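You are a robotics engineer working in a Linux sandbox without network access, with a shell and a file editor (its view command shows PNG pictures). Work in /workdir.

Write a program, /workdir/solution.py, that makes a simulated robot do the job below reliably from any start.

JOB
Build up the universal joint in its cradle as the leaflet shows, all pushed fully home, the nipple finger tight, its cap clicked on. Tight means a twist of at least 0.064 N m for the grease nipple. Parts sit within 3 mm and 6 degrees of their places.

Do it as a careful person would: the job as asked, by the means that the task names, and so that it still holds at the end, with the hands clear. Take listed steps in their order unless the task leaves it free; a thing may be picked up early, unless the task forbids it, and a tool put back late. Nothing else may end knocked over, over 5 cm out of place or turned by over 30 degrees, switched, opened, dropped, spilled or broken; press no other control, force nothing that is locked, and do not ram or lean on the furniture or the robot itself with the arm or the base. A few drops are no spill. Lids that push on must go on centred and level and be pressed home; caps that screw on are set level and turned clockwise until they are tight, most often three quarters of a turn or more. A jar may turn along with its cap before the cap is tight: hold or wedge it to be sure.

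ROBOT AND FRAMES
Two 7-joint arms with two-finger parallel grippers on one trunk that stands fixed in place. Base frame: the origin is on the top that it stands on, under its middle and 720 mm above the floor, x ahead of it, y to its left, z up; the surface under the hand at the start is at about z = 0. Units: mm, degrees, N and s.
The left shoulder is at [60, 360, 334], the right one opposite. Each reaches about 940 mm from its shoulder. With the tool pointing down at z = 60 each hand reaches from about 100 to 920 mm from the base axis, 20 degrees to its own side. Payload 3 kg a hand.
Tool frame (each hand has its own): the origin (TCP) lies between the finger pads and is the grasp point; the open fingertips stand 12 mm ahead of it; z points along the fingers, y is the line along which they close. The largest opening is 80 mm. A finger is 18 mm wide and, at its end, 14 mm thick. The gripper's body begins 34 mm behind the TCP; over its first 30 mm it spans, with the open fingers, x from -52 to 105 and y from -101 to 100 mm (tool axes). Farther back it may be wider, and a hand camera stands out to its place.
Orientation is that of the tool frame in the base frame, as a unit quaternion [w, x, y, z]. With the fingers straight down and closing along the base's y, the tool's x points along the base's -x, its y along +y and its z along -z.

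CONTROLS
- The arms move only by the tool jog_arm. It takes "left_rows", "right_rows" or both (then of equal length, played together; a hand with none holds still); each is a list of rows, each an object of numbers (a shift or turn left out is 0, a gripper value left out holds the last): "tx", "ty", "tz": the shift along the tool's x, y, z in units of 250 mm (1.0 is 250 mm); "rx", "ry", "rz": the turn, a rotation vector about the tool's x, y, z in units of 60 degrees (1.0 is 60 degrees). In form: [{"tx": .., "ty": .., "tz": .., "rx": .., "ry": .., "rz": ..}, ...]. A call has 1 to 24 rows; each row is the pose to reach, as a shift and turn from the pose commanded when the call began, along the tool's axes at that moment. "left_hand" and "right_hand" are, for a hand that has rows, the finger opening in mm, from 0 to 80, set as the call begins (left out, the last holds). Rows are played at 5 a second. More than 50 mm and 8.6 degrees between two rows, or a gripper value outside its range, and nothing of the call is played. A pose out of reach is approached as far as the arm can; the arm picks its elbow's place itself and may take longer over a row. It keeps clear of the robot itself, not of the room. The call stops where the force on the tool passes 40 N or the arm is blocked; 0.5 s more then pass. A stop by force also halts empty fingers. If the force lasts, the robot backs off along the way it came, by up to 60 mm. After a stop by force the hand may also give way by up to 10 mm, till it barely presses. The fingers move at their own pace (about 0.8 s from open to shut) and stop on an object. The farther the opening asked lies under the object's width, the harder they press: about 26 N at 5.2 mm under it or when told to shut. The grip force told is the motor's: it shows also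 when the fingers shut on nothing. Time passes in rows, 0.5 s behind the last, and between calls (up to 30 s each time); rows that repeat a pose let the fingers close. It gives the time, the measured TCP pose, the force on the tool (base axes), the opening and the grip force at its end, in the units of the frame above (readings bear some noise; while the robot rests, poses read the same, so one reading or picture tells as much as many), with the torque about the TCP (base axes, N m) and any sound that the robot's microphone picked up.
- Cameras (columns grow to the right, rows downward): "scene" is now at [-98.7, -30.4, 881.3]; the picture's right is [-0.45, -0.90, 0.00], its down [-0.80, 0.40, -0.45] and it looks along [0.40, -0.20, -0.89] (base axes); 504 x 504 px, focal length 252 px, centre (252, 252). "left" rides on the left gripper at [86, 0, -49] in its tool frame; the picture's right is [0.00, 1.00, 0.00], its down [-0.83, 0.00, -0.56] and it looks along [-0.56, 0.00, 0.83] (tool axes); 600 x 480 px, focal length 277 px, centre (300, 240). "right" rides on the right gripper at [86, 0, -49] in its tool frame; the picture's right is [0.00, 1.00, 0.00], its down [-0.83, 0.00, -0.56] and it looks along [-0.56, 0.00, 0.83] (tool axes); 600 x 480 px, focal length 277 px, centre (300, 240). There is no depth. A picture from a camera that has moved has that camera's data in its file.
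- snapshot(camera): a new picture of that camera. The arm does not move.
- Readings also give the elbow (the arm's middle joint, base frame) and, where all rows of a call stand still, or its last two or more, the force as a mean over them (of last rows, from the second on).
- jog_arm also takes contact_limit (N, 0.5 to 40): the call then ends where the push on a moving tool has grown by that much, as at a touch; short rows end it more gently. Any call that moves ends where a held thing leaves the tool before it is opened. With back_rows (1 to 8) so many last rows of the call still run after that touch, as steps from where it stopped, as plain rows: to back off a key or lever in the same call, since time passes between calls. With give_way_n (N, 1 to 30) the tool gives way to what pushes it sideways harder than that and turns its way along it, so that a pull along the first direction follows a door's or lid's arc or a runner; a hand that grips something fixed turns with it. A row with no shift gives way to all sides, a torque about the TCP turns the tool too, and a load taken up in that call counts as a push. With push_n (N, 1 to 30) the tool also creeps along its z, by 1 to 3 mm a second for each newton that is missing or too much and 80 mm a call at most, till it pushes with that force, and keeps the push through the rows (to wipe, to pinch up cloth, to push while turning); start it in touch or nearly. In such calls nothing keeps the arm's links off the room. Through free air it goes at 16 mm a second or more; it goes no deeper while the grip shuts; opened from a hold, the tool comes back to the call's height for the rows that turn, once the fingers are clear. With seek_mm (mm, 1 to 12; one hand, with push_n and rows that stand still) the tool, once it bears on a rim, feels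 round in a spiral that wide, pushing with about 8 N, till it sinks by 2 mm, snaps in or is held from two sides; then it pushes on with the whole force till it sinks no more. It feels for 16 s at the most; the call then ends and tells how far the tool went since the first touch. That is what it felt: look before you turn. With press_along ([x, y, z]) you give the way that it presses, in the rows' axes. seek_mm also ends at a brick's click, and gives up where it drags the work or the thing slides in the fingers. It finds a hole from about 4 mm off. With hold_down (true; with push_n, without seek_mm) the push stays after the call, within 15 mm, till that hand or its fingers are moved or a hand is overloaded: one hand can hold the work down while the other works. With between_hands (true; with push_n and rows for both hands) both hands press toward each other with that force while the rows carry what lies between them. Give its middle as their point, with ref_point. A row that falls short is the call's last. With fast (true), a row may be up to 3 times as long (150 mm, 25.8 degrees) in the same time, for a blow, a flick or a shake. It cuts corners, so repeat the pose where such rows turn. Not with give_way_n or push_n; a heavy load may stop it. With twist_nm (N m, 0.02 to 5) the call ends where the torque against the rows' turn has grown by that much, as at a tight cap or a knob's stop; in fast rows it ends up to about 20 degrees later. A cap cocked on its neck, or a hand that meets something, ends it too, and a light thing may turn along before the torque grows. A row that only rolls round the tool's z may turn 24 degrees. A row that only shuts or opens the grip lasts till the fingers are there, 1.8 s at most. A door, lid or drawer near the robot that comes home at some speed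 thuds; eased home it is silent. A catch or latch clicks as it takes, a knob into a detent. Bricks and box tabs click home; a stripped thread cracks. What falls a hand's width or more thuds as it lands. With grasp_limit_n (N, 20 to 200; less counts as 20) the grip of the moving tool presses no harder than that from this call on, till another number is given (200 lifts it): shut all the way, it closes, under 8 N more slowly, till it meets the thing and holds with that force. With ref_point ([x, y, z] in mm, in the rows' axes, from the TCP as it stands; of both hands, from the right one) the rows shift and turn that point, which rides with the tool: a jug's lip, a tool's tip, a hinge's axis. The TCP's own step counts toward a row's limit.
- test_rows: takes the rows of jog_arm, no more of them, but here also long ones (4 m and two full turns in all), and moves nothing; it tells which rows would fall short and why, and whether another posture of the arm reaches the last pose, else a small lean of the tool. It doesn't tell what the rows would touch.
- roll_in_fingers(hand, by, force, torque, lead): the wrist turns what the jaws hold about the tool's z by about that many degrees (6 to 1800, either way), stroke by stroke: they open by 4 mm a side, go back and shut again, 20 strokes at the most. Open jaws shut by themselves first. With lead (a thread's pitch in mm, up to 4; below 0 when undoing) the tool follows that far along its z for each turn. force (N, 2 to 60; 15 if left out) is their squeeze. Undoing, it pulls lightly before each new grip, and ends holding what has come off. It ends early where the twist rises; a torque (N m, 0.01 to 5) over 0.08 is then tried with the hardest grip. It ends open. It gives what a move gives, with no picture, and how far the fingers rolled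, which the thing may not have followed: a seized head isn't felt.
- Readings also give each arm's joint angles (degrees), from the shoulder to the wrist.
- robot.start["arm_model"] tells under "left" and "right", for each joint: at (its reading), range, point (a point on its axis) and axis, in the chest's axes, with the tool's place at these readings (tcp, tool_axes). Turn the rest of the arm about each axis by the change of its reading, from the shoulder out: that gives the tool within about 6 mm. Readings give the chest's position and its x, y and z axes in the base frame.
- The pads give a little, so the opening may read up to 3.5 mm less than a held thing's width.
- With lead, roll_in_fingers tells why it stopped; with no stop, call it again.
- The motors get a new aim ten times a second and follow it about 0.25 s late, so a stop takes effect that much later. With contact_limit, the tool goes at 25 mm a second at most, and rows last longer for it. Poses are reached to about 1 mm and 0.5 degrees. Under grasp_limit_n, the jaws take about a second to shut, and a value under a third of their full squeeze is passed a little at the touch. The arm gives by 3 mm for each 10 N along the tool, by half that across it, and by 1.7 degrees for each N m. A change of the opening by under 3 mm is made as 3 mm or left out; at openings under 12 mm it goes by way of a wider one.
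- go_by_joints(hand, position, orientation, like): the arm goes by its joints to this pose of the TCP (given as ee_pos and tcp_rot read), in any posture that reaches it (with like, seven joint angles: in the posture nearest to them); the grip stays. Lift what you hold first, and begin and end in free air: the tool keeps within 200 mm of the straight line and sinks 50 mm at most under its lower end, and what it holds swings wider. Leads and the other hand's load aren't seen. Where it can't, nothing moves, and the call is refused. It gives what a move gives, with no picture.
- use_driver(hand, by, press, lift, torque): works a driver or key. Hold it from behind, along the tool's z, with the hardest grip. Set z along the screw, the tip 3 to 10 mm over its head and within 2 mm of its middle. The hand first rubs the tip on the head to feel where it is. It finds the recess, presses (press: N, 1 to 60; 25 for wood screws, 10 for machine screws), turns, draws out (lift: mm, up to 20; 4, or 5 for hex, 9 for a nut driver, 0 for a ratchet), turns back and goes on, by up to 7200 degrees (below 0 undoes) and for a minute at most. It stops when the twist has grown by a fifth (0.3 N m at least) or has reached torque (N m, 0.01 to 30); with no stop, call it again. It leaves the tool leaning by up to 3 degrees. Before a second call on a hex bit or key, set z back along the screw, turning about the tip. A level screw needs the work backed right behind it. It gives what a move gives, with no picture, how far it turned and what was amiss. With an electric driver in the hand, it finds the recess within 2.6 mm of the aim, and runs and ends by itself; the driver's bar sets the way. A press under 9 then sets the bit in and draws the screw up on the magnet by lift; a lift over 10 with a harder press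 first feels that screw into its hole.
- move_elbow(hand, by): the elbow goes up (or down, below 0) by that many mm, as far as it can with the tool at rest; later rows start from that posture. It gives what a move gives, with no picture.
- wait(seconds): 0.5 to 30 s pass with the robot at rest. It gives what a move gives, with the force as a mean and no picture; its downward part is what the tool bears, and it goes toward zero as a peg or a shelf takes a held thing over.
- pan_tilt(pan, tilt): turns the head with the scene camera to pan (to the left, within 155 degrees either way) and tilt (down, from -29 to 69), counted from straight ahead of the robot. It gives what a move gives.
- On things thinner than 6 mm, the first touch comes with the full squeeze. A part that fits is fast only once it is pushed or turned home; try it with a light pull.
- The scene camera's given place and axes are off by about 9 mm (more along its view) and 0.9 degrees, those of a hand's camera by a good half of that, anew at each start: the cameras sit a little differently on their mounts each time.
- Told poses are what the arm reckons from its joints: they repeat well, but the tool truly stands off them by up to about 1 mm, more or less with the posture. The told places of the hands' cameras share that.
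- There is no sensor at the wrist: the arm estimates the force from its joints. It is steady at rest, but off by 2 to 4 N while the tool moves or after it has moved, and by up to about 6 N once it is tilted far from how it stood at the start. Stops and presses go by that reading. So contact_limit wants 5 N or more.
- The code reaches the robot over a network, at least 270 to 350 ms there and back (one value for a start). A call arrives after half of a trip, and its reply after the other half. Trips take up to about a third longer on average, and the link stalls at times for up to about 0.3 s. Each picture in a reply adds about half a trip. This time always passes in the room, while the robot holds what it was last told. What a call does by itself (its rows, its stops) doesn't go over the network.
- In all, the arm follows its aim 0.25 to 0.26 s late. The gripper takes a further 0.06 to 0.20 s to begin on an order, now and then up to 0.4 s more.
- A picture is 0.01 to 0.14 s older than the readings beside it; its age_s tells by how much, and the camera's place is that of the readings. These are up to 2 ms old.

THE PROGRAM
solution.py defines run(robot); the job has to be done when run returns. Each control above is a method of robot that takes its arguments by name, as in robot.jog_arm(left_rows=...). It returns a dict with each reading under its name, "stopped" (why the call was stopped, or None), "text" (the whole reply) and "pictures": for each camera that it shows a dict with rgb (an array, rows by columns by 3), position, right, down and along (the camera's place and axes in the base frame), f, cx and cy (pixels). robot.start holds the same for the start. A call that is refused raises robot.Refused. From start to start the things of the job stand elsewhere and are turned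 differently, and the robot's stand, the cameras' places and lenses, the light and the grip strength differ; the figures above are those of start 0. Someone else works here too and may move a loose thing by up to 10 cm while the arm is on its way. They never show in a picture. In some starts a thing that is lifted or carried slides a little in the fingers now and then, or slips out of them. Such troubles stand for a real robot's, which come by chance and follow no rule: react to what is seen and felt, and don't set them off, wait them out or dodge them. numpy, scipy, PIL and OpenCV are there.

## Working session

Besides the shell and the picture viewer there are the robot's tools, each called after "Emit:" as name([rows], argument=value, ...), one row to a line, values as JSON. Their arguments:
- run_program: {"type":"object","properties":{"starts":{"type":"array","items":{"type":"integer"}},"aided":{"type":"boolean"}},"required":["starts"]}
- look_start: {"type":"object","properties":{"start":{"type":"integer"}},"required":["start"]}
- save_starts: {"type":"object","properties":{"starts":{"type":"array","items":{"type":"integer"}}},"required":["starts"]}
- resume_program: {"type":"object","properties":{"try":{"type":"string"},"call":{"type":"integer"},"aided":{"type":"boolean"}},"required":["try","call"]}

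Start 0 reads:
t: 0.0
left_ee_pos: [565.5, 22.5, 363.0]
left_tcp_rot: [0.0, -0.001, 1.0, 0.0]
left_wrist_force: [0.0, 0.0, 0.0]
left_moment: [0.0, 0.0, 0.0]
left_opening: 80.1
left_grip_force: 0.0
left_joint angles: [29.7, 9.2, 4.3, 102.1, -0.7, 68.7, 34.3]
left_elbow: [171.1, 289.0, 633.1]
right_ee_pos: [450.1, -487.8, 360.1]
right_tcp_rot: [0.0, 0.001, 1.0, 0.0]
right_wrist_force: [0.0, 0.0, 0.0]
right_moment: [0.0, 0.0, 0.0]
right_opening: 80.1
right_grip_force: 0.1
right_joint angles: [-17.6, -25.2, -0.5, 140.3, -0.2, 64.9, -17.9]
right_elbow: [2.0, -342.1, 655.1]
chest position: [-0.1, -0.0, 333.9]
chest axes: [[1.0, -0.0002, 0.0], [0.0002, 1.0, 0.0], [0.0, 0.0, 1.0]]
head pan, tilt: [-26.4, 63.4]
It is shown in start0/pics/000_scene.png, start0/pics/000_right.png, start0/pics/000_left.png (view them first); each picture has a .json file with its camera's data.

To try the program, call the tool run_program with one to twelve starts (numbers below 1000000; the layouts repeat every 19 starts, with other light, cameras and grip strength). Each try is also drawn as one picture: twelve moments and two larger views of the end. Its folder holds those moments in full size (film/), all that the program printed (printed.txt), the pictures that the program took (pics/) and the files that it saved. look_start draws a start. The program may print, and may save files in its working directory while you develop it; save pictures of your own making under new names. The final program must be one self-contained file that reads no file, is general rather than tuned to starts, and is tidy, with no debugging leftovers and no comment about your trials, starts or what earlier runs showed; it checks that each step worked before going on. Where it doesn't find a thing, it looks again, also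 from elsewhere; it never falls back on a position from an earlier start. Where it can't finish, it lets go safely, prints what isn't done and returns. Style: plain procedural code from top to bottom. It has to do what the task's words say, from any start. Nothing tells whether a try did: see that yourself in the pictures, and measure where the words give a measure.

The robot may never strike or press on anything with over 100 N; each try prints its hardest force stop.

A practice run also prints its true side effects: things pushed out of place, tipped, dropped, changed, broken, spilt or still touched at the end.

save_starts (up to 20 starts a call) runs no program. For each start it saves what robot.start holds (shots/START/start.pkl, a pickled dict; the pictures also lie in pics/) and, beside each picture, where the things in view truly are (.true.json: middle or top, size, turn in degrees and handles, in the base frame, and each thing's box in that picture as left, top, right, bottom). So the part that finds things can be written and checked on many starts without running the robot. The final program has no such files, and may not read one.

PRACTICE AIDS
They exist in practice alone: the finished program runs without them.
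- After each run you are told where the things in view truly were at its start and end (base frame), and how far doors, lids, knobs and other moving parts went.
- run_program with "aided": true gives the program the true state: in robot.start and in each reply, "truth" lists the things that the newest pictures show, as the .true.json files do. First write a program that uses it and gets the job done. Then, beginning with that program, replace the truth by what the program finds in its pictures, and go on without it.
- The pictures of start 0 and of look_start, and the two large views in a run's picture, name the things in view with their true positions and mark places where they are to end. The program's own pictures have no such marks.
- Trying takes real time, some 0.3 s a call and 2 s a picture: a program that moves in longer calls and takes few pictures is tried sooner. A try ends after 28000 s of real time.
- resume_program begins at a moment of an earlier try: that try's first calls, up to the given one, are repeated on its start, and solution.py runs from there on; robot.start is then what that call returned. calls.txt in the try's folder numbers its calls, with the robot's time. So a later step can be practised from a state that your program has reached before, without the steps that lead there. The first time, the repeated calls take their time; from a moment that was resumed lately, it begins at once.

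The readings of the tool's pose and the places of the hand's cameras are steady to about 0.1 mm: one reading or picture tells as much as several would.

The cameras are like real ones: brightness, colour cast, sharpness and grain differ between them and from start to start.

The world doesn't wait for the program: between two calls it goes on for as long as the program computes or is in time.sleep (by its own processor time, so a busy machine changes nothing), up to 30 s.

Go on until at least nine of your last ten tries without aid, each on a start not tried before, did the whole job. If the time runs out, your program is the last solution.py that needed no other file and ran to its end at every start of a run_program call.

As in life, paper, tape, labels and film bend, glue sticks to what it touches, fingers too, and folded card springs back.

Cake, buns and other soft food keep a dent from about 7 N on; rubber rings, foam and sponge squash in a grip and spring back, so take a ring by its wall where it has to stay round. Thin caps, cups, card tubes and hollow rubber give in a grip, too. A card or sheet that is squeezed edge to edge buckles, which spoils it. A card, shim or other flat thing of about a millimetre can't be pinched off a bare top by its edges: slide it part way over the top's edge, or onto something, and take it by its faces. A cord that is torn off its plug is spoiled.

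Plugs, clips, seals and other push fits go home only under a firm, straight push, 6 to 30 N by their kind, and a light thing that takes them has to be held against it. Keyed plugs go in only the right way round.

```bash
cd /workdir; ls -laR . | head -50; for f in start0/pics/*.json; do echo $f; cat $f; echo; done; nproc; free -g; python3 -V; pip list 2>/dev/null
```

```text
.:
total 16
drwxr-xr-x  4 agent agent 4096 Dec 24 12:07 .
drwxr-xr-x 22 root  root  4096 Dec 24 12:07 ..
drwxr-xr-x  2 agent agent 4096 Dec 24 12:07 pics
drwxr-xr-x  3 agent agent 4096 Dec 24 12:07 start0

./pics:
total 8
drwxr-xr-x 2 agent agent 4096 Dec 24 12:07 .
drwxr-xr-x 4 agent agent 4096 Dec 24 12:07 ..

./start0:
total 12
drwxr-xr-x 3 agent agent 4096 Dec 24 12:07 .
drwxr-xr-x 4 agent agent 4096 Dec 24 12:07 ..
drwxr-xr-x 2 agent agent 4096 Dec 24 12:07 pics

./start0/pics:
total 1296
drwxr-xr-x 2 agent agent   4096 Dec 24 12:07 .
drwxr-xr-x 3 agent agent   4096 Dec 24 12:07 ..
-rw-r--r-- 1 agent agent    190 Jan  1  1970 000_left.json
-rw-r--r-- 1 agent agent 450699 Jan  1  1970 000_left.png
-rw-r--r-- 1 agent agent    192 Jan  1  1970 000_right.json
-rw-r--r-- 1 agent agent 443893 Jan  1  1970 000_right.png
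-rw-r--r-- 1 agent agent    195 Jan  1  1970 000_scene.json
-rw-r--r-- 1 agent agent 404785 Jan  1  1970 000_scene.png
start0/pics/000_left.json
{"position": [478.8, 22.5, 412.8], "right": [-0.0007, 1.0, 0.0006], "down": [0.8272, 0.0001, 0.5619], "along": [0.5619, 0.001, -0.8272], "f": 277.1, "cx": 300.0, "cy": 240.0, "age_s": 0.032}
start0/pics/000_right.json
{"position": [365.2, -488.4, 408.6], "right": [0.0012, 1.0, 0.001], "down": [0.8271, -0.0016, 0.5621], "along": [0.5621, 0.0001, -0.8272], "f": 277.1, "cx": 300.0, "cy": 240.0, "age_s": 0.031}
start0/pics/000_scene.json
{"position": [-98.7, -30.4, 881.3], "right": [-0.445, -0.8955, 0.0], "down": [-0.8005, 0.3978, -0.4483], "along": [0.4015, -0.1995, -0.8939], "f": 252.1, "cx": 252.0, "cy": 252.0, "age_s": 0.016}
2
               total        used        free      shared  buff/cache   available
Mem:               3           0           3           0           0           3
Swap:              0           0           0
Python 3.13.15
```

View /workdir/start0/pics/000_scene.png

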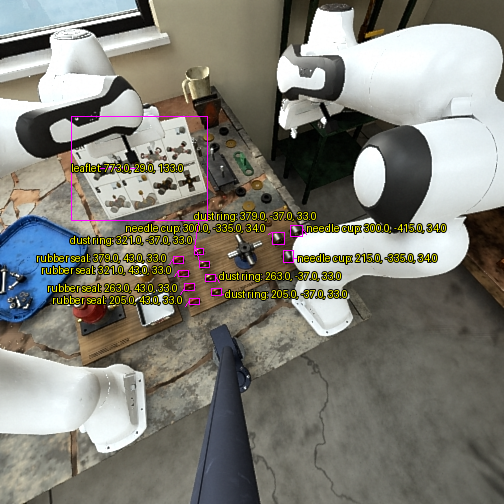

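View /workdir/start0/pics/000_right.png

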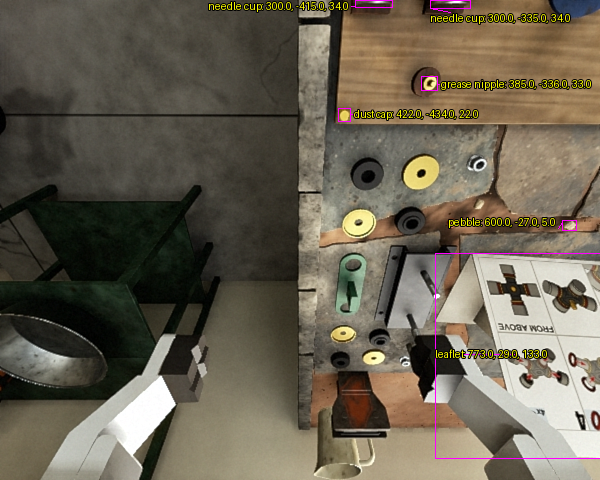

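View /workdir/start0/pics/000_left.png

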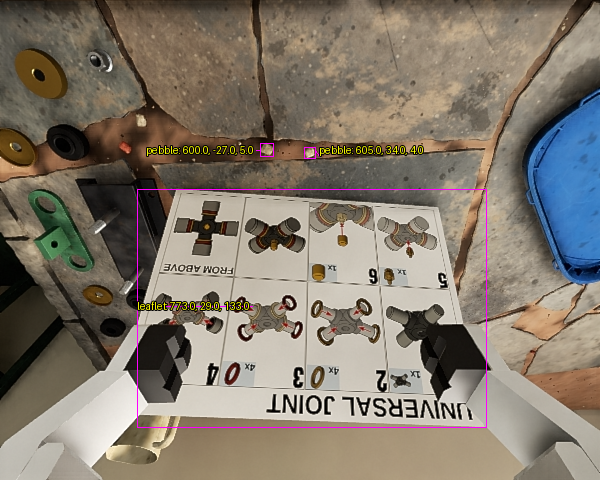

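Emit:
save_starts(starts=[0,1,2,3,4,5,6,7,8,9,10,11,12,13,14,15,16,17,18])

```text
shots/0: start.pkl, pics/000_scene.true.json, pics/000_right.true.json, pics/000_left.true.json
shots/1: start.pkl, 
shots/2: start.pkl, pics/000_scene.true.json, pics/000_right.true.json, pics/000_left.true.json
shots/3: start.pkl, 
shots/4: start.pkl, pics/000_scene.true.json, pics/000_right.true.json, pics/000_left.true.json
shots/5: start.pkl, 
shots/6: start.pkl, 
shots/7: start.pkl, pics/000_scene.true.json, pics/000_right.true.json, pics/000_left.true.json
shots/8: start.pkl, 
shots/9: start.pkl, pics/000_scene.true.json, pics/000_right.true.json, pics/000_left.true.json
shots/10: start.pkl, pics/000_scene.true.json, pics/000_right.true.json, pics/000_left.true.json
shots/11: start.pkl, 
shots/12: start.pkl, 
shots/13: start.pkl, 
shots/14: start.pkl, 
shots/15: start.pkl, pics/000_scene.true.json, pics/000_right.true.json, pics/000_left.true.json
shots/16: start.pkl, 
shots/17: start.pkl, 
shots/18: start.pkl, 
```

```bash
cd /workdir; ls -R shots | head -120; for f in shots/0/pics/*.true.json; do echo $f; cat $f; echo; done; python3 -c "
import pickle
d=pickle.load(open('shots/0/start.pkl','rb'))
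for k,v in d.items():
    if k=='pictures':
        for c,p in v.items(): print(c,{a:(b if a!='rgb' else b.shape) for a,b in p.items()})
    else: print(k,v)
"
```

```text
shots:
0
1
10
11
12
13
14
15
16
17
18
2
3
4
5
6
7
8
9

shots/0:
pics
start.pkl

shots/0/pics:
000_left.json
000_left.png
000_left.true.json
000_right.json
000_right.png
000_right.true.json
000_scene.json
000_scene.png
000_scene.true.json

shots/1:
pics
start.pkl

shots/1/pics:
000_left.json
000_left.png
000_right.json
000_right.png
000_scene.json
000_scene.png

shots/10:
pics
start.pkl

shots/10/pics:
000_left.json
000_left.png
000_left.true.json
000_right.json
000_right.png
000_right.true.json
000_scene.json
000_scene.png
000_scene.true.json

shots/11:
pics
start.pkl

shots/11/pics:
000_left.json
000_left.png
000_right.json
000_right.png
000_scene.json
000_scene.png

shots/12:
pics
start.pkl

shots/12/pics:
000_left.json
000_left.png
000_right.json
000_right.png
000_scene.json
000_scene.png

shots/13:
pics
start.pkl

shots/13/pics:
000_left.json
000_left.png
000_right.json
000_right.png
000_scene.json
000_scene.png

shots/14:
pics
start.pkl

shots/14/pics:
000_left.json
000_left.png
000_right.json
000_right.png
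000_scene.json
000_scene.png

shots/15:
pics
start.pkl

shots/15/pics:
000_left.json
000_left.png
000_left.true.json
000_right.json
shots/0/pics/000_left.true.json
{"time_s": 0.0, "things": [{"name": "dust ring", "centre": [205.0, -37.0, 33.0], "size": [36.0, 36.0, 5.0], "yaw": -90.0, "tilt": 90, "foot_top_z": [14.0, 52.0]}, {"name": "rubber seal", "centre": [205.0, 43.0, 33.0], "size": [35.0, 35.0, 6.0], "yaw": -90.0, "tilt": 90, "foot_top_z": [14.0, 51.0]}, {"name": "needle cup", "centre": [215.0, -335.0, 34.0], "size": [38.0, 38.0, 27.0], "yaw": -90.0, "tilt": 90, "foot_top_z": [14.0, 54.0]}, {"name": "dust ring", "centre": [263.0, -37.0, 33.0], "size": [36.0, 36.0, 5.0], "yaw": -90.0, "tilt": 90, "foot_top_z": [14.0, 52.0]}, {"name": "rubber seal", "centre": [263.0, 43.0, 33.0], "size": [35.0, 35.0, 6.0], "yaw": -90.0, "tilt": 90, "foot_top_z": [14.0, 51.0]}, {"name": "dust ring", "centre": [321.0, -37.0, 33.0], "size": [36.0, 36.0, 5.0], "yaw": -90.0, "tilt": 90, "foot_top_z": [14.0, 52.0]}, {"name": "rubber seal", "centre": [321.0, 43.0, 33.0], "size": [35.0, 35.0, 6.0], "yaw": -90.0, "tilt": 90, "foot_top_z": [14.0, 51.0]}, {"name": "needle cup", "centre": [300.0, -335.0, 34.0], "size": [38.0, 38.0, 27.0], "yaw": -90.0, "tilt": 90, "foot_top_z": [14.0, 54.0]}, {"name": "dust ring", "centre": [379.0, -37.0, 33.0], "size": [36.0, 36.0, 5.0], "yaw": -90.0, "tilt": 90, "foot_top_z": [14.0, 52.0]}, {"name": "rubber seal", "centre": [379.0, 43.0, 33.0], "size": [35.0, 35.0, 6.0], "yaw": -90.0, "tilt": 90, "foot_top_z": [14.0, 51.0]}, {"name": "needle cup", "centre": [300.0, -415.0, 34.0], "size": [38.0, 38.0, 27.0], "yaw": -90.0, "tilt": 90, "foot_top_z": [14.0, 54.0]}, {"name": "grease nipple", "centre": [385.0, -336.0, 33.0], "size": [17.0, 15.0, 26.0], "yaw": -90.0,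 "tilt": 0, "foot_top_z": [20.0, 46.0]}, {"name": "dust cap", "centre": [422.0, -434.0, 22.0], "size": [14.0, 14.0, 14.0], "yaw": 57.0, "tilt": 0, "foot_top_z": [15.0, 29.0]}, {"name": "leaflet", "centre": [773.0, 29.0, 133.0], "size": [420.0, 193.0, 265.0], "yaw": -94.0, "tilt": 0, "foot_top_z": [0.0, 265.0], "box": [137, 189, 486, 427]}, {"name": "pebble", "centre": [605.0, 34.0, 4.0], "size": [16.0, 14.0, 9.0], "yaw": -71.0, "tilt": 0, "foot_top_z": [0.0, 9.0], "box": [304, 147, 315, 158]}, {"name": "pebble", "centre": [600.0, -27.0, 5.0], "size": [20.0, 16.0, 10.0], "yaw": 53.0, "tilt": 0, "foot_top_z": [0.0, 10.0], "box": [260, 143, 273, 156]}]}
shots/0/pics/000_right.true.json
{"time_s": 0.0, "things": [{"name": "dust ring", "centre": [205.0, -37.0, 33.0], "size": [36.0, 36.0, 5.0], "yaw": -90.0, "tilt": 90, "foot_top_z": [14.0, 52.0]}, {"name": "rubber seal", "centre": [205.0, 43.0, 33.0], "size": [35.0, 35.0, 6.0], "yaw": -90.0, "tilt": 90, "foot_top_z": [14.0, 51.0]}, {"name": "needle cup", "centre": [215.0, -335.0, 34.0], "size": [38.0, 38.0, 27.0], "yaw": -90.0, "tilt": 90, "foot_top_z": [14.0, 54.0]}, {"name": "dust ring", "centre": [263.0, -37.0, 33.0], "size": [36.0, 36.0, 5.0], "yaw": -90.0, "tilt": 90, "foot_top_z": [14.0, 52.0]}, {"name": "rubber seal", "centre": [263.0, 43.0, 33.0], "size": [35.0, 35.0, 6.0], "yaw": -90.0, "tilt": 90, "foot_top_z": [14.0, 51.0]}, {"name": "dust ring", "centre": [321.0, -37.0, 33.0], "size": [36.0, 36.0, 5.0], "yaw": -90.0, "tilt": 90, "foot_top_z": [14.0, 52.0]}, {"name": "rubber seal", "centre": [321.0, 43.0, 33.0], "size": [35.0, 35.0, 6.0], "yaw": -90.0, "tilt": 90, "foot_top_z": [14.0, 51.0]}, {"name": "needle cup", "centre": [300.0, -335.0, 34.0], "size": [38.0, 38.0, 27.0], "yaw": -90.0, "tilt": 90, "foot_top_z":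 [14.0, 54.0], "box": [430, 0, 470, 8]}, {"name": "dust ring", "centre": [379.0, -37.0, 33.0], "size": [36.0, 36.0, 5.0], "yaw": -90.0, "tilt": 90, "foot_top_z": [14.0, 52.0]}, {"name": "rubber seal", "centre": [379.0, 43.0, 33.0], "size": [35.0, 35.0, 6.0], "yaw": -90.0, "tilt": 90, "foot_top_z": [14.0, 51.0]}, {"name": "needle cup", "centre": [300.0, -415.0, 34.0], "size": [38.0, 38.0, 27.0], "yaw": -90.0, "tilt": 90, "foot_top_z": [14.0, 54.0], "box": [355, 0, 392, 7]}, {"name": "grease nipple", "centre": [385.0, -336.0, 33.0], "size": [17.0, 15.0, 26.0], "yaw": -90.0, "tilt": 0, "foot_top_z": [20.0, 46.0], "box": [421, 76, 437, 90]}, {"name": "dust cap", "centre": [422.0, -434.0, 22.0], "size": [14.0, 14.0, 14.0], "yaw": 57.0, "tilt": 0, "foot_top_z": [15.0, 29.0], "box": [338, 108, 350, 121]}, {"name": "leaflet", "centre": [773.0, 29.0, 133.0], "size": [420.0, 193.0, 265.0], "yaw": -94.0, "tilt": 0, "foot_top_z": [0.0, 265.0], "box": [435, 253, 600, 458]}, {"name": "pebble", "centre": [605.0, 34.0, 4.0], "size": [16.0, 14.0, 9.0], "yaw": -71.0, "tilt": 0, "foot_top_z": [0.0, 9.0]}, {"name": "pebble", "centre": [600.0, -27.0, 5.0], "size": [20.0, 16.0, 10.0], "yaw": 53.0, "tilt": 0, "foot_top_z": [0.0, 10.0], "box": [562, 220, 576, 230]}]}
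shots/0/pics/000_scene.true.json
{"time_s": 0.0, "things": [{"name": "dust ring", "centre": [205.0, -37.0, 33.0], "size": [36.0, 36.0, 5.0], "yaw": -90.0, "tilt": 90, "foot_top_z": [14.0, 52.0], "box": [211, 288, 221, 295]}, {"name": "rubber seal", "centre": [205.0, 43.0, 33.0], "size": [35.0, 35.0, 6.0], "yaw": -90.0, "tilt": 90, "foot_top_z": [14.0, 51.0], "box": [189, 298, 199, 304]}, {"name": "needle cup", "centre": [215.0, -335.0, 34.0], "size": [38.0, 38.0, 27.0], "yaw": -90.0, "tilt": 90, "foot_top_z": [14.0, 54.0], "box": [283, 250, 293, 262]}, {"name": "dust ring", "centre": [263.0, -37.0, 33.0], "size": [36.0, 36.0, 5.0], "yaw": -90.0, "tilt": 90, "foot_top_z": [14.0, 52.0], "box": [205, 274, 215, 281]}, {"name": "rubber seal", "centre": [263.0, 43.0, 33.0], "size": [35.0, 35.0, 6.0], "yaw": -90.0, "tilt": 90, "foot_top_z": [14.0, 51.0], "box": [184, 283, 194, 290]}, {"name": "dust ring", "centre": [321.0, -37.0, 33.0], "size": [36.0, 36.0, 5.0], "yaw": -90.0, "tilt": 90, "foot_top_z": [14.0, 52.0], "box": [199, 261, 209, 267]}, {"name": "rubber seal", "centre": [321.0, 43.0, 33.0], "size": [35.0, 35.0, 6.0], "yaw": -90.0, "tilt": 90, "foot_top_z": [14.0, 51.0], "box": [178, 270, 188, 276]}, {"name": "needle cup", "centre": [300.0, -335.0, 34.0], "size": [38.0, 38.0, 27.0], "yaw": -90.0, "tilt": 90, "foot_top_z": [14.0, 54.0], "box": [272, 232, 284, 244]}, {"name": "dust ring", "centre": [379.0, -37.0, 33.0], "size": [36.0, 36.0, 5.0], "yaw": -90.0, "tilt": 90, "foot_top_z": [14.0, 52.0], "box": [194, 248, 203, 254]}, {"name": "rubber seal", "centre": [379.0, 43.0, 33.0], "size": [35.0, 35.0, 6.0], "yaw": -90.0, "tilt": 90, "foot_top_z": [14.0, 51.0], "box": [173, 256, 183, 263]}, {"name": "needle cup", "centre": [300.0, -415.0, 34.0], "size": [38.0, 38.0, 27.0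], "yaw": -90.0, "tilt": 90, "foot_top_z": [14.0, 54.0], "box": [290, 225, 302, 236]}, {"name": "grease nipple", "centre": [385.0, -336.0, 33.0], "size": [17.0, 15.0, 26.0], "yaw": -90.0, "tilt": 0, "foot_top_z": [20.0, 46.0]}, {"name": "dust cap", "centre": [422.0, -434.0, 22.0], "size": [14.0, 14.0, 14.0], "yaw": 57.0, "tilt": 0, "foot_top_z": [15.0, 29.0]}, {"name": "leaflet", "centre": [773.0, 29.0, 133.0], "size": [420.0, 193.0, 265.0], "yaw": -94.0, "tilt": 0, "foot_top_z": [0.0, 265.0], "box": [71, 116, 207, 220]}, {"name": "pebble", "centre": [605.0, 34.0, 4.0], "size": [16.0, 14.0, 9.0], "yaw": -71.0, "tilt": 0, "foot_top_z": [0.0, 9.0]}, {"name": "pebble", "centre": [600.0, -27.0, 5.0], "size": [20.0, 16.0, 10.0], "yaw": 53.0, "tilt": 0, "foot_top_z": [0.0, 10.0]}]}
stopped None
text t: 0.0
left_ee_pos: [565.5, 22.5, 363.0]
left_tcp_rot: [0.0, -0.001, 1.0, 0.0]
left_wrist_force: [0.0, 0.0, 0.0]
left_moment: [0.0, 0.0, 0.0]
left_opening: 80.1
left_grip_force: 0.0
left_joint angles: [29.7, 9.2, 4.3, 102.1, -0.7, 68.7, 34.3]
left_elbow: [171.1, 289.0, 633.1]
right_ee_pos: [450.1, -487.8, 360.1]
right_tcp_rot: [0.0, 0.001, 1.0, 0.0]
right_wrist_force: [0.0, 0.0, 0.0]
right_moment: [0.0, 0.0, 0.0]
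right_opening: 80.1
right_grip_force: 0.1
right_joint angles: [-17.6, -25.2, -0.5, 140.3, -0.2, 64.9, -17.9]
right_elbow: [2.0, -342.1, 655.1]
chest position: [-0.1, -0.0, 333.9]
chest axes: [[1.0, -0.0002, 0.0], [0.0002, 1.0, 0.0], [0.0, 0.0, 1.0]]
head pan, tilt: [-26.4, 63.4]
t 0.0
left_ee_pos [565.5, 22.5, 363.0]
left_tcp_rot [0.0, -0.001, 1.0, 0.0]
left_wrist_force [0.0, 0.0, 0.0]
left_moment [0.0, 0.0, 0.0]
left_opening 80.1
left_grip_force 0.0
left_joint angles [29.7, 9.2, 4.3, 102.1, -0.7, 68.7, 34.3]
left_elbow [171.1, 289.0, 633.1]
right_ee_pos [450.1, -487.8, 360.1]
right_tcp_rot [0.0, 0.001, 1.0, 0.0]
right_wrist_force [0.0, 0.0, 0.0]
right_moment [0.0, 0.0, 0.0]
right_opening 80.1
right_grip_force 0.1
right_joint angles [-17.6, -25.2, -0.5, 140.3, -0.2, 64.9, -17.9]
right_elbow [2.0, -342.1, 655.1]
chest position [-0.1, -0.0, 333.9]
chest axes [[1.0, -0.0002, 0.0], [0.0002, 1.0, 0.0], [0.0, 0.0, 1.0]]
head pan, tilt [-26.4, 63.4]
scene {'position': array([-98.7, -30.4, 881.3]), 'right': array([-0.445 , -0.8955,  0.    ]), 'down': array([-0.8005,  0.3978, -0.4483]), 'along': array([ 0.4015, -0.1995, -0.8939]), 'f': 252.1, 'cx': 252.0, 'cy': 252.0, 'age_s': 0.016, 'rgb': (504, 504, 3)}
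right {'position': array([ 365.2, -488.4,  408.6]), 'right': array([0.0012, 1.    , 0.001 ]), 'down': array([ 0.8271, -0.0016,  0.5621]), 'along': array([ 5.621e-01,  1.000e-04, -8.272e-01]), 'f': 277.1, 'cx': 300.0, 'cy': 240.0, 'age_s': 0.031, 'rgb': (480, 600, 3)}
left {'position': array([478.8,  22.5, 412.8]), 'right': array([-7.e-04,  1.e+00,  6.e-04]), 'down': array([8.272e-01, 1.000e-04, 5.619e-01]), 'along': array([ 0.5619,  0.001 , -0.8272]), 'f': 277.1, 'cx': 300.0, 'cy': 240.0, 'age_s': 0.032, 'rgb': (480, 600, 3)}
arm_model {'left': {'at': [29.7, 9.2, 4.3, 102.13, -0.73, 68.7, 34.27], 'range': [[-164.0, 164.0], [-99.0, 99.0], [-164.0, 164.0], [6.0, 174.0], [-164.0, 164.0], [-33.0, 179.0], [-209.0, 119.0]], 'point': [[60.0, 360.0, 0.0], [60.0, 360.0, 0.0], [103.9, 335.0, 312.0], [171.4, 289.4, 298.8], [492.6, 72.2, 236.1], [492.6, 72.2, 236.1], [565.4, 22.7, 129.1]], 'axis': [[0.0, 0.0, -1.0], [0.4954, 0.8686, 0.0], [-0.1389, 0.0792, -0.9871], [0.5584, 0.8295, -0.012], [-0.7704, 0.5239, 0.3633], [0.5622, 0.827, -0.0002], [0.0001, 0.0002, 1.0]], 'slides': [False, False, False, False, False, False, False], 'tcp': [565.4, 22.7, 29.1], 'tool_axes': [[-1.0, -0.0011, 0.0001], [-0.0011, 1.0, -0.0002], [-0.0001, -0.0002, -1.0]]}, 'right': {'at': [-17.64, -25.24, -0.45, 140.31, -0.17, 64.92, -17.93], 'range': [[-164.0, 164.0], [-99.0, 99.0], [-164.0, 164.0], [6.0, 174.0], [-164.0, 164.0], [-33.0, 179.0], [-209.0, 119.0]], 'point': [[60.0, -360.0, 0.0], [60.0, -360.0, 0.0], [-68.4, -319.2, 285.9], [2.5, -342.4, 321.0], [366.5, -460.7, 233.0], [366.5, -460.7, 233.0], [450.3, -487.8, 126.0]], 'axis': [[0.0, 0.0, 1.0], [0.303, 0.953, 0.0], [-0.4064, 0.1292, 0.9045], [0.3099, 0.9508, 0.0034], [0.8616, -0.2793, -0.4238], [0.3086, 0.9512, 0.0006], [0.0003, 0.0006, -1.0]], 'slides':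 [False, False, False, False, False, False, False], 'tcp': [450.3, -487.8, 26.0], 'tool_axes': [[-1.0, 0.0008, -0.0003], [0.0008, 1.0, 0.0006], [0.0003, 0.0006, -1.0]]}}
```

```bash
cd /workdir; python3 -c "
import json,glob,pickle
for s in range(19):
    d=pickle.load(open(f'shots/{s}/start.pkl','rb'))
    print('---',s,d['left_ee_pos'],d['right_ee_pos'],d['head pan, tilt'],d['chest position'], d['pictures']['scene']['position'], d['pictures']['left']['f'], d['pictures']['right']['f'], d['pictures']['scene']['f'])
    try: t=json.load(open(f'shots/{s}/pics/000_scene.true.json'))
    except: continue
    for x in t['things']: print('   ',x['name'],x['centre'],x['size'],x['yaw'],x['tilt'],x['foot_top_z'], {k:v for k,v in x.items() if k not in ('name','centre','size','yaw','tilt','foot_top_z','box')})
"
python3 -c "
from PIL import Image
W=Image.new('RGB',(504*4,504*3))
for s in range(12):
    W.paste(Image.open(f'shots/{s}/pics/000_scene.png'),((s%4)*504,(s//4)*504))
W.save('m1.png')
W=Image.new('RGB',(504*4,504*2))
for s in range(12,19):
    W.paste(Image.open(f'shots/{s}/pics/000_scene.png'),(((s-12)%4)*504,((s-12)//4)*504))
W.save('m2.png')
"
```

```text
--- 0 [565.5, 22.5, 363.0] [450.1, -487.8, 360.1] [-26.4, 63.4] [-0.1, -0.0, 333.9] [-98.7 -30.4 881.3] 277.1 277.1 252.1
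    dust ring [205.0, -37.0, 33.0] [36.0, 36.0, 5.0] -90.0 90 [14.0, 52.0] {}
    rubber seal [205.0, 43.0, 33.0] [35.0, 35.0, 6.0] -90.0 90 [14.0, 51.0] {}
    needle cup [215.0, -335.0, 34.0] [38.0, 38.0, 27.0] -90.0 90 [14.0, 54.0] {}
    dust ring [263.0, -37.0, 33.0] [36.0, 36.0, 5.0] -90.0 90 [14.0, 52.0] {}
    rubber seal [263.0, 43.0, 33.0] [35.0, 35.0, 6.0] -90.0 90 [14.0, 51.0] {}
    dust ring [321.0, -37.0, 33.0] [36.0, 36.0, 5.0] -90.0 90 [14.0, 52.0] {}
    rubber seal [321.0, 43.0, 33.0] [35.0, 35.0, 6.0] -90.0 90 [14.0, 51.0] {}
    needle cup [300.0, -335.0, 34.0] [38.0, 38.0, 27.0] -90.0 90 [14.0, 54.0] {}
    dust ring [379.0, -37.0, 33.0] [36.0, 36.0, 5.0] -90.0 90 [14.0, 52.0] {}
    rubber seal [379.0, 43.0, 33.0] [35.0, 35.0, 6.0] -90.0 90 [14.0, 51.0] {}
    needle cup [300.0, -415.0, 34.0] [38.0, 38.0, 27.0] -90.0 90 [14.0, 54.0] {}
    grease nipple [385.0, -336.0, 33.0] [17.0, 15.0, 26.0] -90.0 0 [20.0, 46.0] {}
    dust cap [422.0, -434.0, 22.0] [14.0, 14.0, 14.0] 57.0 0 [15.0, 29.0] {}
    leaflet [773.0, 29.0, 133.0] [420.0, 193.0, 265.0] -94.0 0 [0.0, 265.0] {}
    pebble [605.0, 34.0, 4.0] [16.0, 14.0, 9.0] -71.0 0 [0.0, 9.0] {}
    pebble [600.0, -27.0, 5.0] [20.0, 16.0, 10.0] 53.0 0 [0.0, 10.0] {}
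--- 1 [606.5, 19.4, 349.8] [414.8, -427.0, 351.1] [-29.4, 62.1] [-0.0, -0.1, 334.0] [-98.9 -34.4 882.8] 277.1 277.1 216.1
--- 2 [561.9, -40.8, 417.6] [341.4, -521.0, 425.3] [-36.5, 63.8] [0.0, 0.0, 334.1] [-105.5  -40.4  880.8] 277.1 277.1 231.0
    needle cup [215.0, -435.0, 34.0] [38.0, 38.0, 27.0] -90.0 90 [14.0, 54.0] {}
    dust ring [263.0, -137.0, 33.0] [36.0, 36.0, 5.0] -90.0 90 [14.0, 52.0] {}
    rubber seal [263.0, -57.0, 33.0] [35.0, 35.0, 6.0] -90.0 90 [14.0, 51.0] {}
    needle cup [215.0, -515.0, 34.0] [38.0, 38.0, 27.0] -90.0 90 [14.0, 54.0] {}
    dust ring [321.0, -137.0, 33.0] [36.0, 36.0, 5.0] -90.0 90 [14.0, 52.0] {}
    needle cup [300.0, -435.0, 34.0] [38.0, 38.0, 27.0] -90.0 90 [14.0, 54.0] {}
    dust ring [379.0, -137.0, 33.0] [36.0, 36.0, 5.0] -90.0 90 [14.0, 52.0] {}
    rubber seal [379.0, -57.0, 33.0] [35.0, 35.0, 6.0] -90.0 90 [14.0, 51.0] {}
    needle cup [300.0, -515.0, 34.0] [38.0, 38.0, 27.0] -90.0 90 [14.0, 54.0] {}
    grease nipple [385.0, -436.0, 33.0] [17.0, 15.0, 26.0] -90.0 0 [20.0, 46.0] {}
    dust cap [340.0, -260.0, 22.0] [14.0, 14.0, 14.0] 93.0 0 [15.0, 29.0] {}
    leaflet [750.0, -69.0, 133.0] [420.0, 193.0, 265.0] -94.0 0 [0.0, 265.0] {}
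    lorry joint cross [280.0, -286.0, 94.0] [128.0, 128.0, 34.0] -90.0 0 [77.0, 111.0] {}
    pebble [605.0, -66.0, 4.0] [16.0, 14.0, 9.0] -71.0 0 [0.0, 9.0] {}
    pebble [600.0, -127.0, 5.0] [20.0, 16.0, 10.0] 53.0 0 [0.0, 10.0] {}
    new filter element [370.0, 66.0, 50.0] [52.0, 52.0, 70.0] -90.0 0 [15.0, 85.0] {}
--- 3 [482.9, 48.1, 417.8] [488.5, -423.8, 400.6] [-14.3, 58.3] [0.0, 0.2, 333.9] [-87.  -18.6 887.7] 277.1 277.1 209.9
--- 4 [485.6, -7.6, 345.0] [361.7, -425.7, 386.2] [-43.2, 55.1] [0.3, -0.0, 334.0] [-102.2  -54.3  892.1] 277.1 277.1 240.2
    rubber seal [205.0, -107.0, 33.0] [35.0, 35.0, 6.0] -90.0 90 [14.0, 51.0] {}
    dust ring [263.0, -187.0, 33.0] [36.0, 36.0, 5.0] -90.0 90 [14.0, 52.0] {}
    rubber seal [263.0, -107.0, 33.0] [35.0, 35.0, 6.0] -90.0 90 [14.0, 51.0] {}
    dust ring [321.0, -187.0, 33.0] [36.0, 36.0, 5.0] -90.0 90 [14.0, 52.0] {}
    rubber seal [321.0, -107.0, 33.0] [35.0, 35.0, 6.0] -90.0 90 [14.0, 51.0] {}
    needle cup [300.0, -485.0, 34.0] [38.0, 38.0, 27.0] -90.0 90 [14.0, 54.0] {}
    dust ring [379.0, -187.0, 33.0] [36.0, 36.0, 5.0] -90.0 90 [14.0, 52.0] {}
    rubber seal [379.0, -107.0, 33.0] [35.0, 35.0, 6.0] -90.0 90 [14.0, 51.0] {}
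    needle cup [300.0, -565.0, 34.0] [38.0, 38.0, 27.0] -90.0 90 [14.0, 54.0] {}
    grease nipple [385.0, -486.0, 33.0] [17.0, 15.0, 26.0] -90.0 0 [20.0, 46.0] {}
    new filter element [370.0, 16.0, 50.0] [52.0, 52.0, 70.0] -90.0 0 [15.0, 85.0] {}
    lorry joint cross [280.0, -336.0, 94.0] [128.0, 128.0, 34.0] -90.0 0 [77.0, 111.0] {}
    wing nut [300.0, 191.0, 157.0] [49.0, 21.0, 24.0] -90.0 0 [145.0, 169.0] {}
    copper washer [300.0, 191.0, 143.0] [30.0, 29.0, 5.0] -90.0 0 [140.0, 145.0] {}
    filter cover [300.0, 191.0, 106.0] [80.0, 80.0, 69.0] -90.0 0 [71.0, 140.0] {}
    pebble [604.0, -116.0, 4.0] [16.0, 14.0, 9.0] -71.0 0 [0.0, 9.0] {}
--- 5 [484.6, 16.5, 420.2] [432.9, -485.2, 430.7] [-22.9, 64.1] [-0.1, -0.2, 334.0] [-97.5 -26.4 879.5] 277.1 277.1 200.2
--- 6 [579.1, -5.8, 350.6] [383.4, -469.1, 375.5] [-21.6, 61.9] [0.1, 0.0, 334.2] [-94.6 -25.9 883.1] 277.1 277.1 192.4
--- 7 [557.8, 105.6, 330.0] [417.6, -363.8, 357.4] [-12.1, 52.4] [0.0, -0.2, 333.8] [-79.3 -17.2 895.8] 277.1 277.1 228.3
    dust ring [255.0, -37.0, 33.0] [36.0, 36.0, 5.0] -90.0 90 [14.0, 52.0] {}
    needle cup [265.0, -335.0, 34.0] [38.0, 38.0, 27.0] -90.0 90 [14.0, 54.0] {}
    dust ring [313.0, -37.0, 33.0] [36.0, 36.0, 5.0] -90.0 90 [14.0, 52.0] {}
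    needle cup [265.0, -415.0, 34.0] [38.0, 38.0, 27.0] -90.0 90 [14.0, 54.0] {}
    dust ring [371.0, -37.0, 33.0] [36.0, 36.0, 5.0] -90.0 90 [14.0, 52.0] {}
    needle cup [350.0, -335.0, 34.0] [38.0, 38.0, 27.0] -90.0 90 [14.0, 54.0] {}
    dust ring [429.0, -37.0, 33.0] [36.0, 36.0, 5.0] -90.0 90 [14.0, 52.0] {}
    rubber seal [429.0, 43.0, 33.0] [35.0, 35.0, 6.0] -90.0 90 [14.0, 51.0] {}
    needle cup [350.0, -415.0, 34.0] [38.0, 38.0, 27.0] -90.0 90 [14.0, 54.0] {}
    grease nipple [435.0, -336.0, 33.0] [17.0, 15.0, 26.0] -90.0 0 [20.0, 46.0] {}
    dust cap [429.0, -304.0, 22.0] [14.0, 14.0, 14.0] -139.0 0 [15.0, 29.0] {}
    new filter element [420.0, 166.0, 50.0] [52.0, 52.0, 70.0] -90.0 0 [15.0, 85.0] {}
    lorry joint cross [330.0, -186.0, 94.0] [128.0, 128.0, 34.0] -90.0 0 [77.0, 111.0] {}
    leaflet [803.0, 53.0, 133.0] [420.0, 193.0, 265.0] -89.0 0 [0.0, 265.0] {}
    pebble [655.0, 34.0, 4.0] [16.0, 14.0, 9.0] -71.0 0 [0.0, 9.0] {}
    wing nut [350.0, 341.0, 157.0] [49.0, 21.0, 24.0] -90.0 0 [145.0, 169.0] {}
--- 8 [481.2, 61.5, 390.8] [453.7, -361.4, 407.1] [-15.8, 59.7] [-0.1, -0.1, 334.1] [-89.4 -19.9 885.8] 277.1 277.1 213.2
--- 9 [483.1, -44.7, 424.3] [458.8, -514.2, 406.2] [-21.1, 62.0] [-0.1, -0.1, 334.0] [-94.3 -25.4 883. ] 277.1 277.1 253.7
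    dust ring [255.0, -87.0, 33.0] [36.0, 36.0, 5.0] -90.0 90 [14.0, 52.0] {}
    rubber seal [255.0, -7.0, 33.0] [35.0, 35.0, 6.0] -90.0 90 [14.0, 51.0] {}
    needle cup [265.0, -385.0, 34.0] [38.0, 38.0, 27.0] -90.0 90 [14.0, 54.0] {}
    dust ring [313.0, -87.0, 33.0] [36.0, 36.0, 5.0] -90.0 90 [14.0, 52.0] {}
    rubber seal [313.0, -7.0, 33.0] [35.0, 35.0, 6.0] -90.0 90 [14.0, 51.0] {}
    needle cup [265.0, -465.0, 34.0] [38.0, 38.0, 27.0] -90.0 90 [14.0, 54.0] {}
    dust ring [371.0, -87.0, 33.0] [36.0, 36.0, 5.0] -90.0 90 [14.0, 52.0] {}
    rubber seal [371.0, -7.0, 33.0] [35.0, 35.0, 6.0] -90.0 90 [14.0, 51.0] {}
    needle cup [350.0, -385.0, 34.0] [38.0, 38.0, 27.0] -90.0 90 [14.0, 54.0] {}
    dust ring [429.0, -87.0, 33.0] [36.0, 36.0, 5.0] -90.0 90 [14.0, 52.0] {}
    rubber seal [429.0, -8.0, 33.0] [35.0, 35.0, 6.0] -90.0 90 [14.0, 51.0] {}
    needle cup [350.0, -465.0, 34.0] [38.0, 38.0, 27.0] -90.0 90 [14.0, 54.0] {}
    grease nipple [435.0, -386.0, 33.0] [17.0, 15.0, 26.0] -90.0 0 [20.0, 46.0] {}
    dust cap [405.0, -350.0, 22.0] [14.0, 14.0, 14.0] 155.0 0 [15.0, 29.0] {}
    lorry joint cross [330.0, -236.0, 94.0] [128.0, 128.0, 34.0] -90.0 0 [77.0, 111.0] {}
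    new filter element [420.0, 116.0, 50.0] [52.0, 52.0, 70.0] -90.0 0 [15.0, 85.0] {}
--- 10 [485.0, 17.3, 393.1] [416.5, -515.0, 418.4] [-25.6, 60.6] [0.1, 0.1, 334.0] [-94.8 -31.1 884.7] 277.1 277.1 191.3
    needle cup [265.0, -385.0, 34.0] [38.0, 38.0, 27.0] -90.0 90 [14.0, 54.0] {}
    dust ring [371.0, -87.0, 33.0] [36.0, 36.0, 5.0] -90.0 90 [14.0, 52.0] {}
    rubber seal [371.0, -7.0, 33.0] [35.0, 35.0, 6.0] -90.0 90 [14.0, 51.0] {}
    needle cup [350.0, -385.0, 34.0] [38.0, 38.0, 27.0] -90.0 90 [14.0, 54.0] {}
    dust ring [429.0, -87.0, 33.0] [36.0, 36.0, 5.0] -90.0 90 [14.0, 52.0] {}
    rubber seal [429.0, -7.0, 33.0] [35.0, 35.0, 6.0] -90.0 90 [14.0, 51.0] {}
    needle cup [350.0, -465.0, 34.0] [38.0, 38.0, 27.0] -90.0 90 [14.0, 54.0] {}
    grease nipple [435.0, -386.0, 33.0] [17.0, 15.0, 26.0] -90.0 0 [20.0, 46.0] {}
    dust cap [499.0, -458.0, 7.0] [14.0, 14.0, 14.0] -71.0 0 [0.0, 14.0] {}
    new filter element [420.0, 116.0, 50.0] [52.0, 52.0, 70.0] -90.0 0 [15.0, 85.0] {}
    wing nut [350.0, 291.0, 157.0] [49.0, 21.0, 24.0] -90.0 0 [145.0, 169.0] {}
    filter cover [350.0, 291.0, 106.0] [80.0, 80.0, 69.0] -90.0 0 [71.0, 140.0] {}
    lorry joint cross [330.0, -236.0, 94.0] [128.0, 128.0, 34.0] -90.0 0 [77.0, 111.0] {}
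    pebble [655.0, -16.0, 4.0] [16.0, 14.0, 9.0] -71.0 0 [0.0, 9.0] {}
    scrap tin [290.0, 116.0, 33.0] [110.0, 100.0, 35.0] -90.0 0 [15.0, 50.0] {}
    pebble [650.0, -77.0, 5.0] [20.0, 16.0, 10.0] 53.0 0 [0.0, 10.0] {}
--- 11 [480.5, -66.7, 388.3] [441.4, -481.3, 382.1] [-26.5, 64.0] [0.1, 0.0, 334.0] [-99.5 -30.1 880.6] 277.1 277.1 196.0
--- 12 [579.0, 105.4, 338.6] [517.2, -363.1, 391.9] [-35.6, 68.8] [0.2, 0.2, 334.0] [-110.7  -35.2  875.2] 277.1 277.1 198.5
--- 13 [482.1, -52.9, 363.9] [404.7, -522.5, 362.1] [-21.4, 61.5] [0.1, -0.1, 333.9] [-93.9 -25.9 883.6] 277.1 277.1 221.6
--- 14 [481.4, 58.7, 425.2] [433.1, -359.4, 354.2] [-19.9, 62.4] [0.2, -0.0, 333.7] [-94.4 -23.8 882.5] 277.1 277.1 200.5
--- 15 [485.3, 0.0, 326.0] [331.1, -478.7, 404.9] [-24.5, 61.0] [0.1, -0.0, 334.0] [-94.8 -29.8 884.2] 277.1 277.1 212.9
    dust ring [255.0, -137.0, 33.0] [36.0, 36.0, 5.0] -90.0 90 [14.0, 52.0] {}
    needle cup [265.0, -435.0, 34.0] [38.0, 38.0, 27.0] -90.0 90 [14.0, 54.0] {}
    dust ring [313.0, -137.0, 33.0] [36.0, 36.0, 5.0] -90.0 90 [14.0, 52.0] {}
    rubber seal [313.0, -57.0, 33.0] [35.0, 35.0, 6.0] -90.0 90 [14.0, 51.0] {}
    needle cup [265.0, -515.0, 34.0] [38.0, 38.0, 27.0] -90.0 90 [14.0, 54.0] {}
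    dust ring [371.0, -137.0, 33.0] [36.0, 36.0, 5.0] -90.0 90 [14.0, 52.0] {}
    rubber seal [371.0, -57.0, 33.0] [35.0, 35.0, 6.0] -90.0 90 [14.0, 51.0] {}
    needle cup [350.0, -435.0, 34.0] [38.0, 38.0, 27.0] -90.0 90 [14.0, 54.0] {}
    dust ring [429.0, -137.0, 33.0] [36.0, 36.0, 5.0] -90.0 90 [14.0, 52.0] {}
    rubber seal [429.0, -57.0, 33.0] [35.0, 35.0, 6.0] -90.0 90 [14.0, 51.0] {}
    needle cup [350.0, -515.0, 34.0] [38.0, 38.0, 27.0] -90.0 90 [14.0, 54.0] {}
    grease nipple [435.0, -436.0, 33.0] [17.0, 15.0, 26.0] -90.0 0 [20.0, 46.0] {}
    dust cap [397.0, -324.0, 22.0] [14.0, 14.0, 14.0] -99.0 0 [15.0, 29.0] {}
    new filter element [420.0, 66.0, 50.0] [52.0, 52.0, 70.0] -90.0 0 [15.0, 85.0] {}
    wing nut [350.0, 241.0, 157.0] [49.0, 21.0, 24.0] -90.0 0 [145.0, 169.0] {}
    filter cover [350.0, 241.0, 106.0] [80.0, 80.0, 69.0] -90.0 0 [71.0, 140.0] {}
--- 16 [586.6, 10.2, 379.0] [529.4, -409.5, 330.8] [-16.1, 58.9] [-0.1, -0.1, 334.1] [-88.4 -20.7 886.9] 277.1 277.1 235.5
--- 17 [483.4, -41.7, 423.2] [432.3, -421.1, 370.2] [-24.5, 61.6] [0.1, -0.2, 334.0] [-95.6 -29.3 883.5] 277.1 277.1 256.4
--- 18 [534.5, 66.3, 367.7] [480.6, -362.5, 323.6] [-17.6, 61.1] [0.2, 0.1, 334.0] [-91.8 -21.7 884.1] 277.1 277.1 233.7
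```

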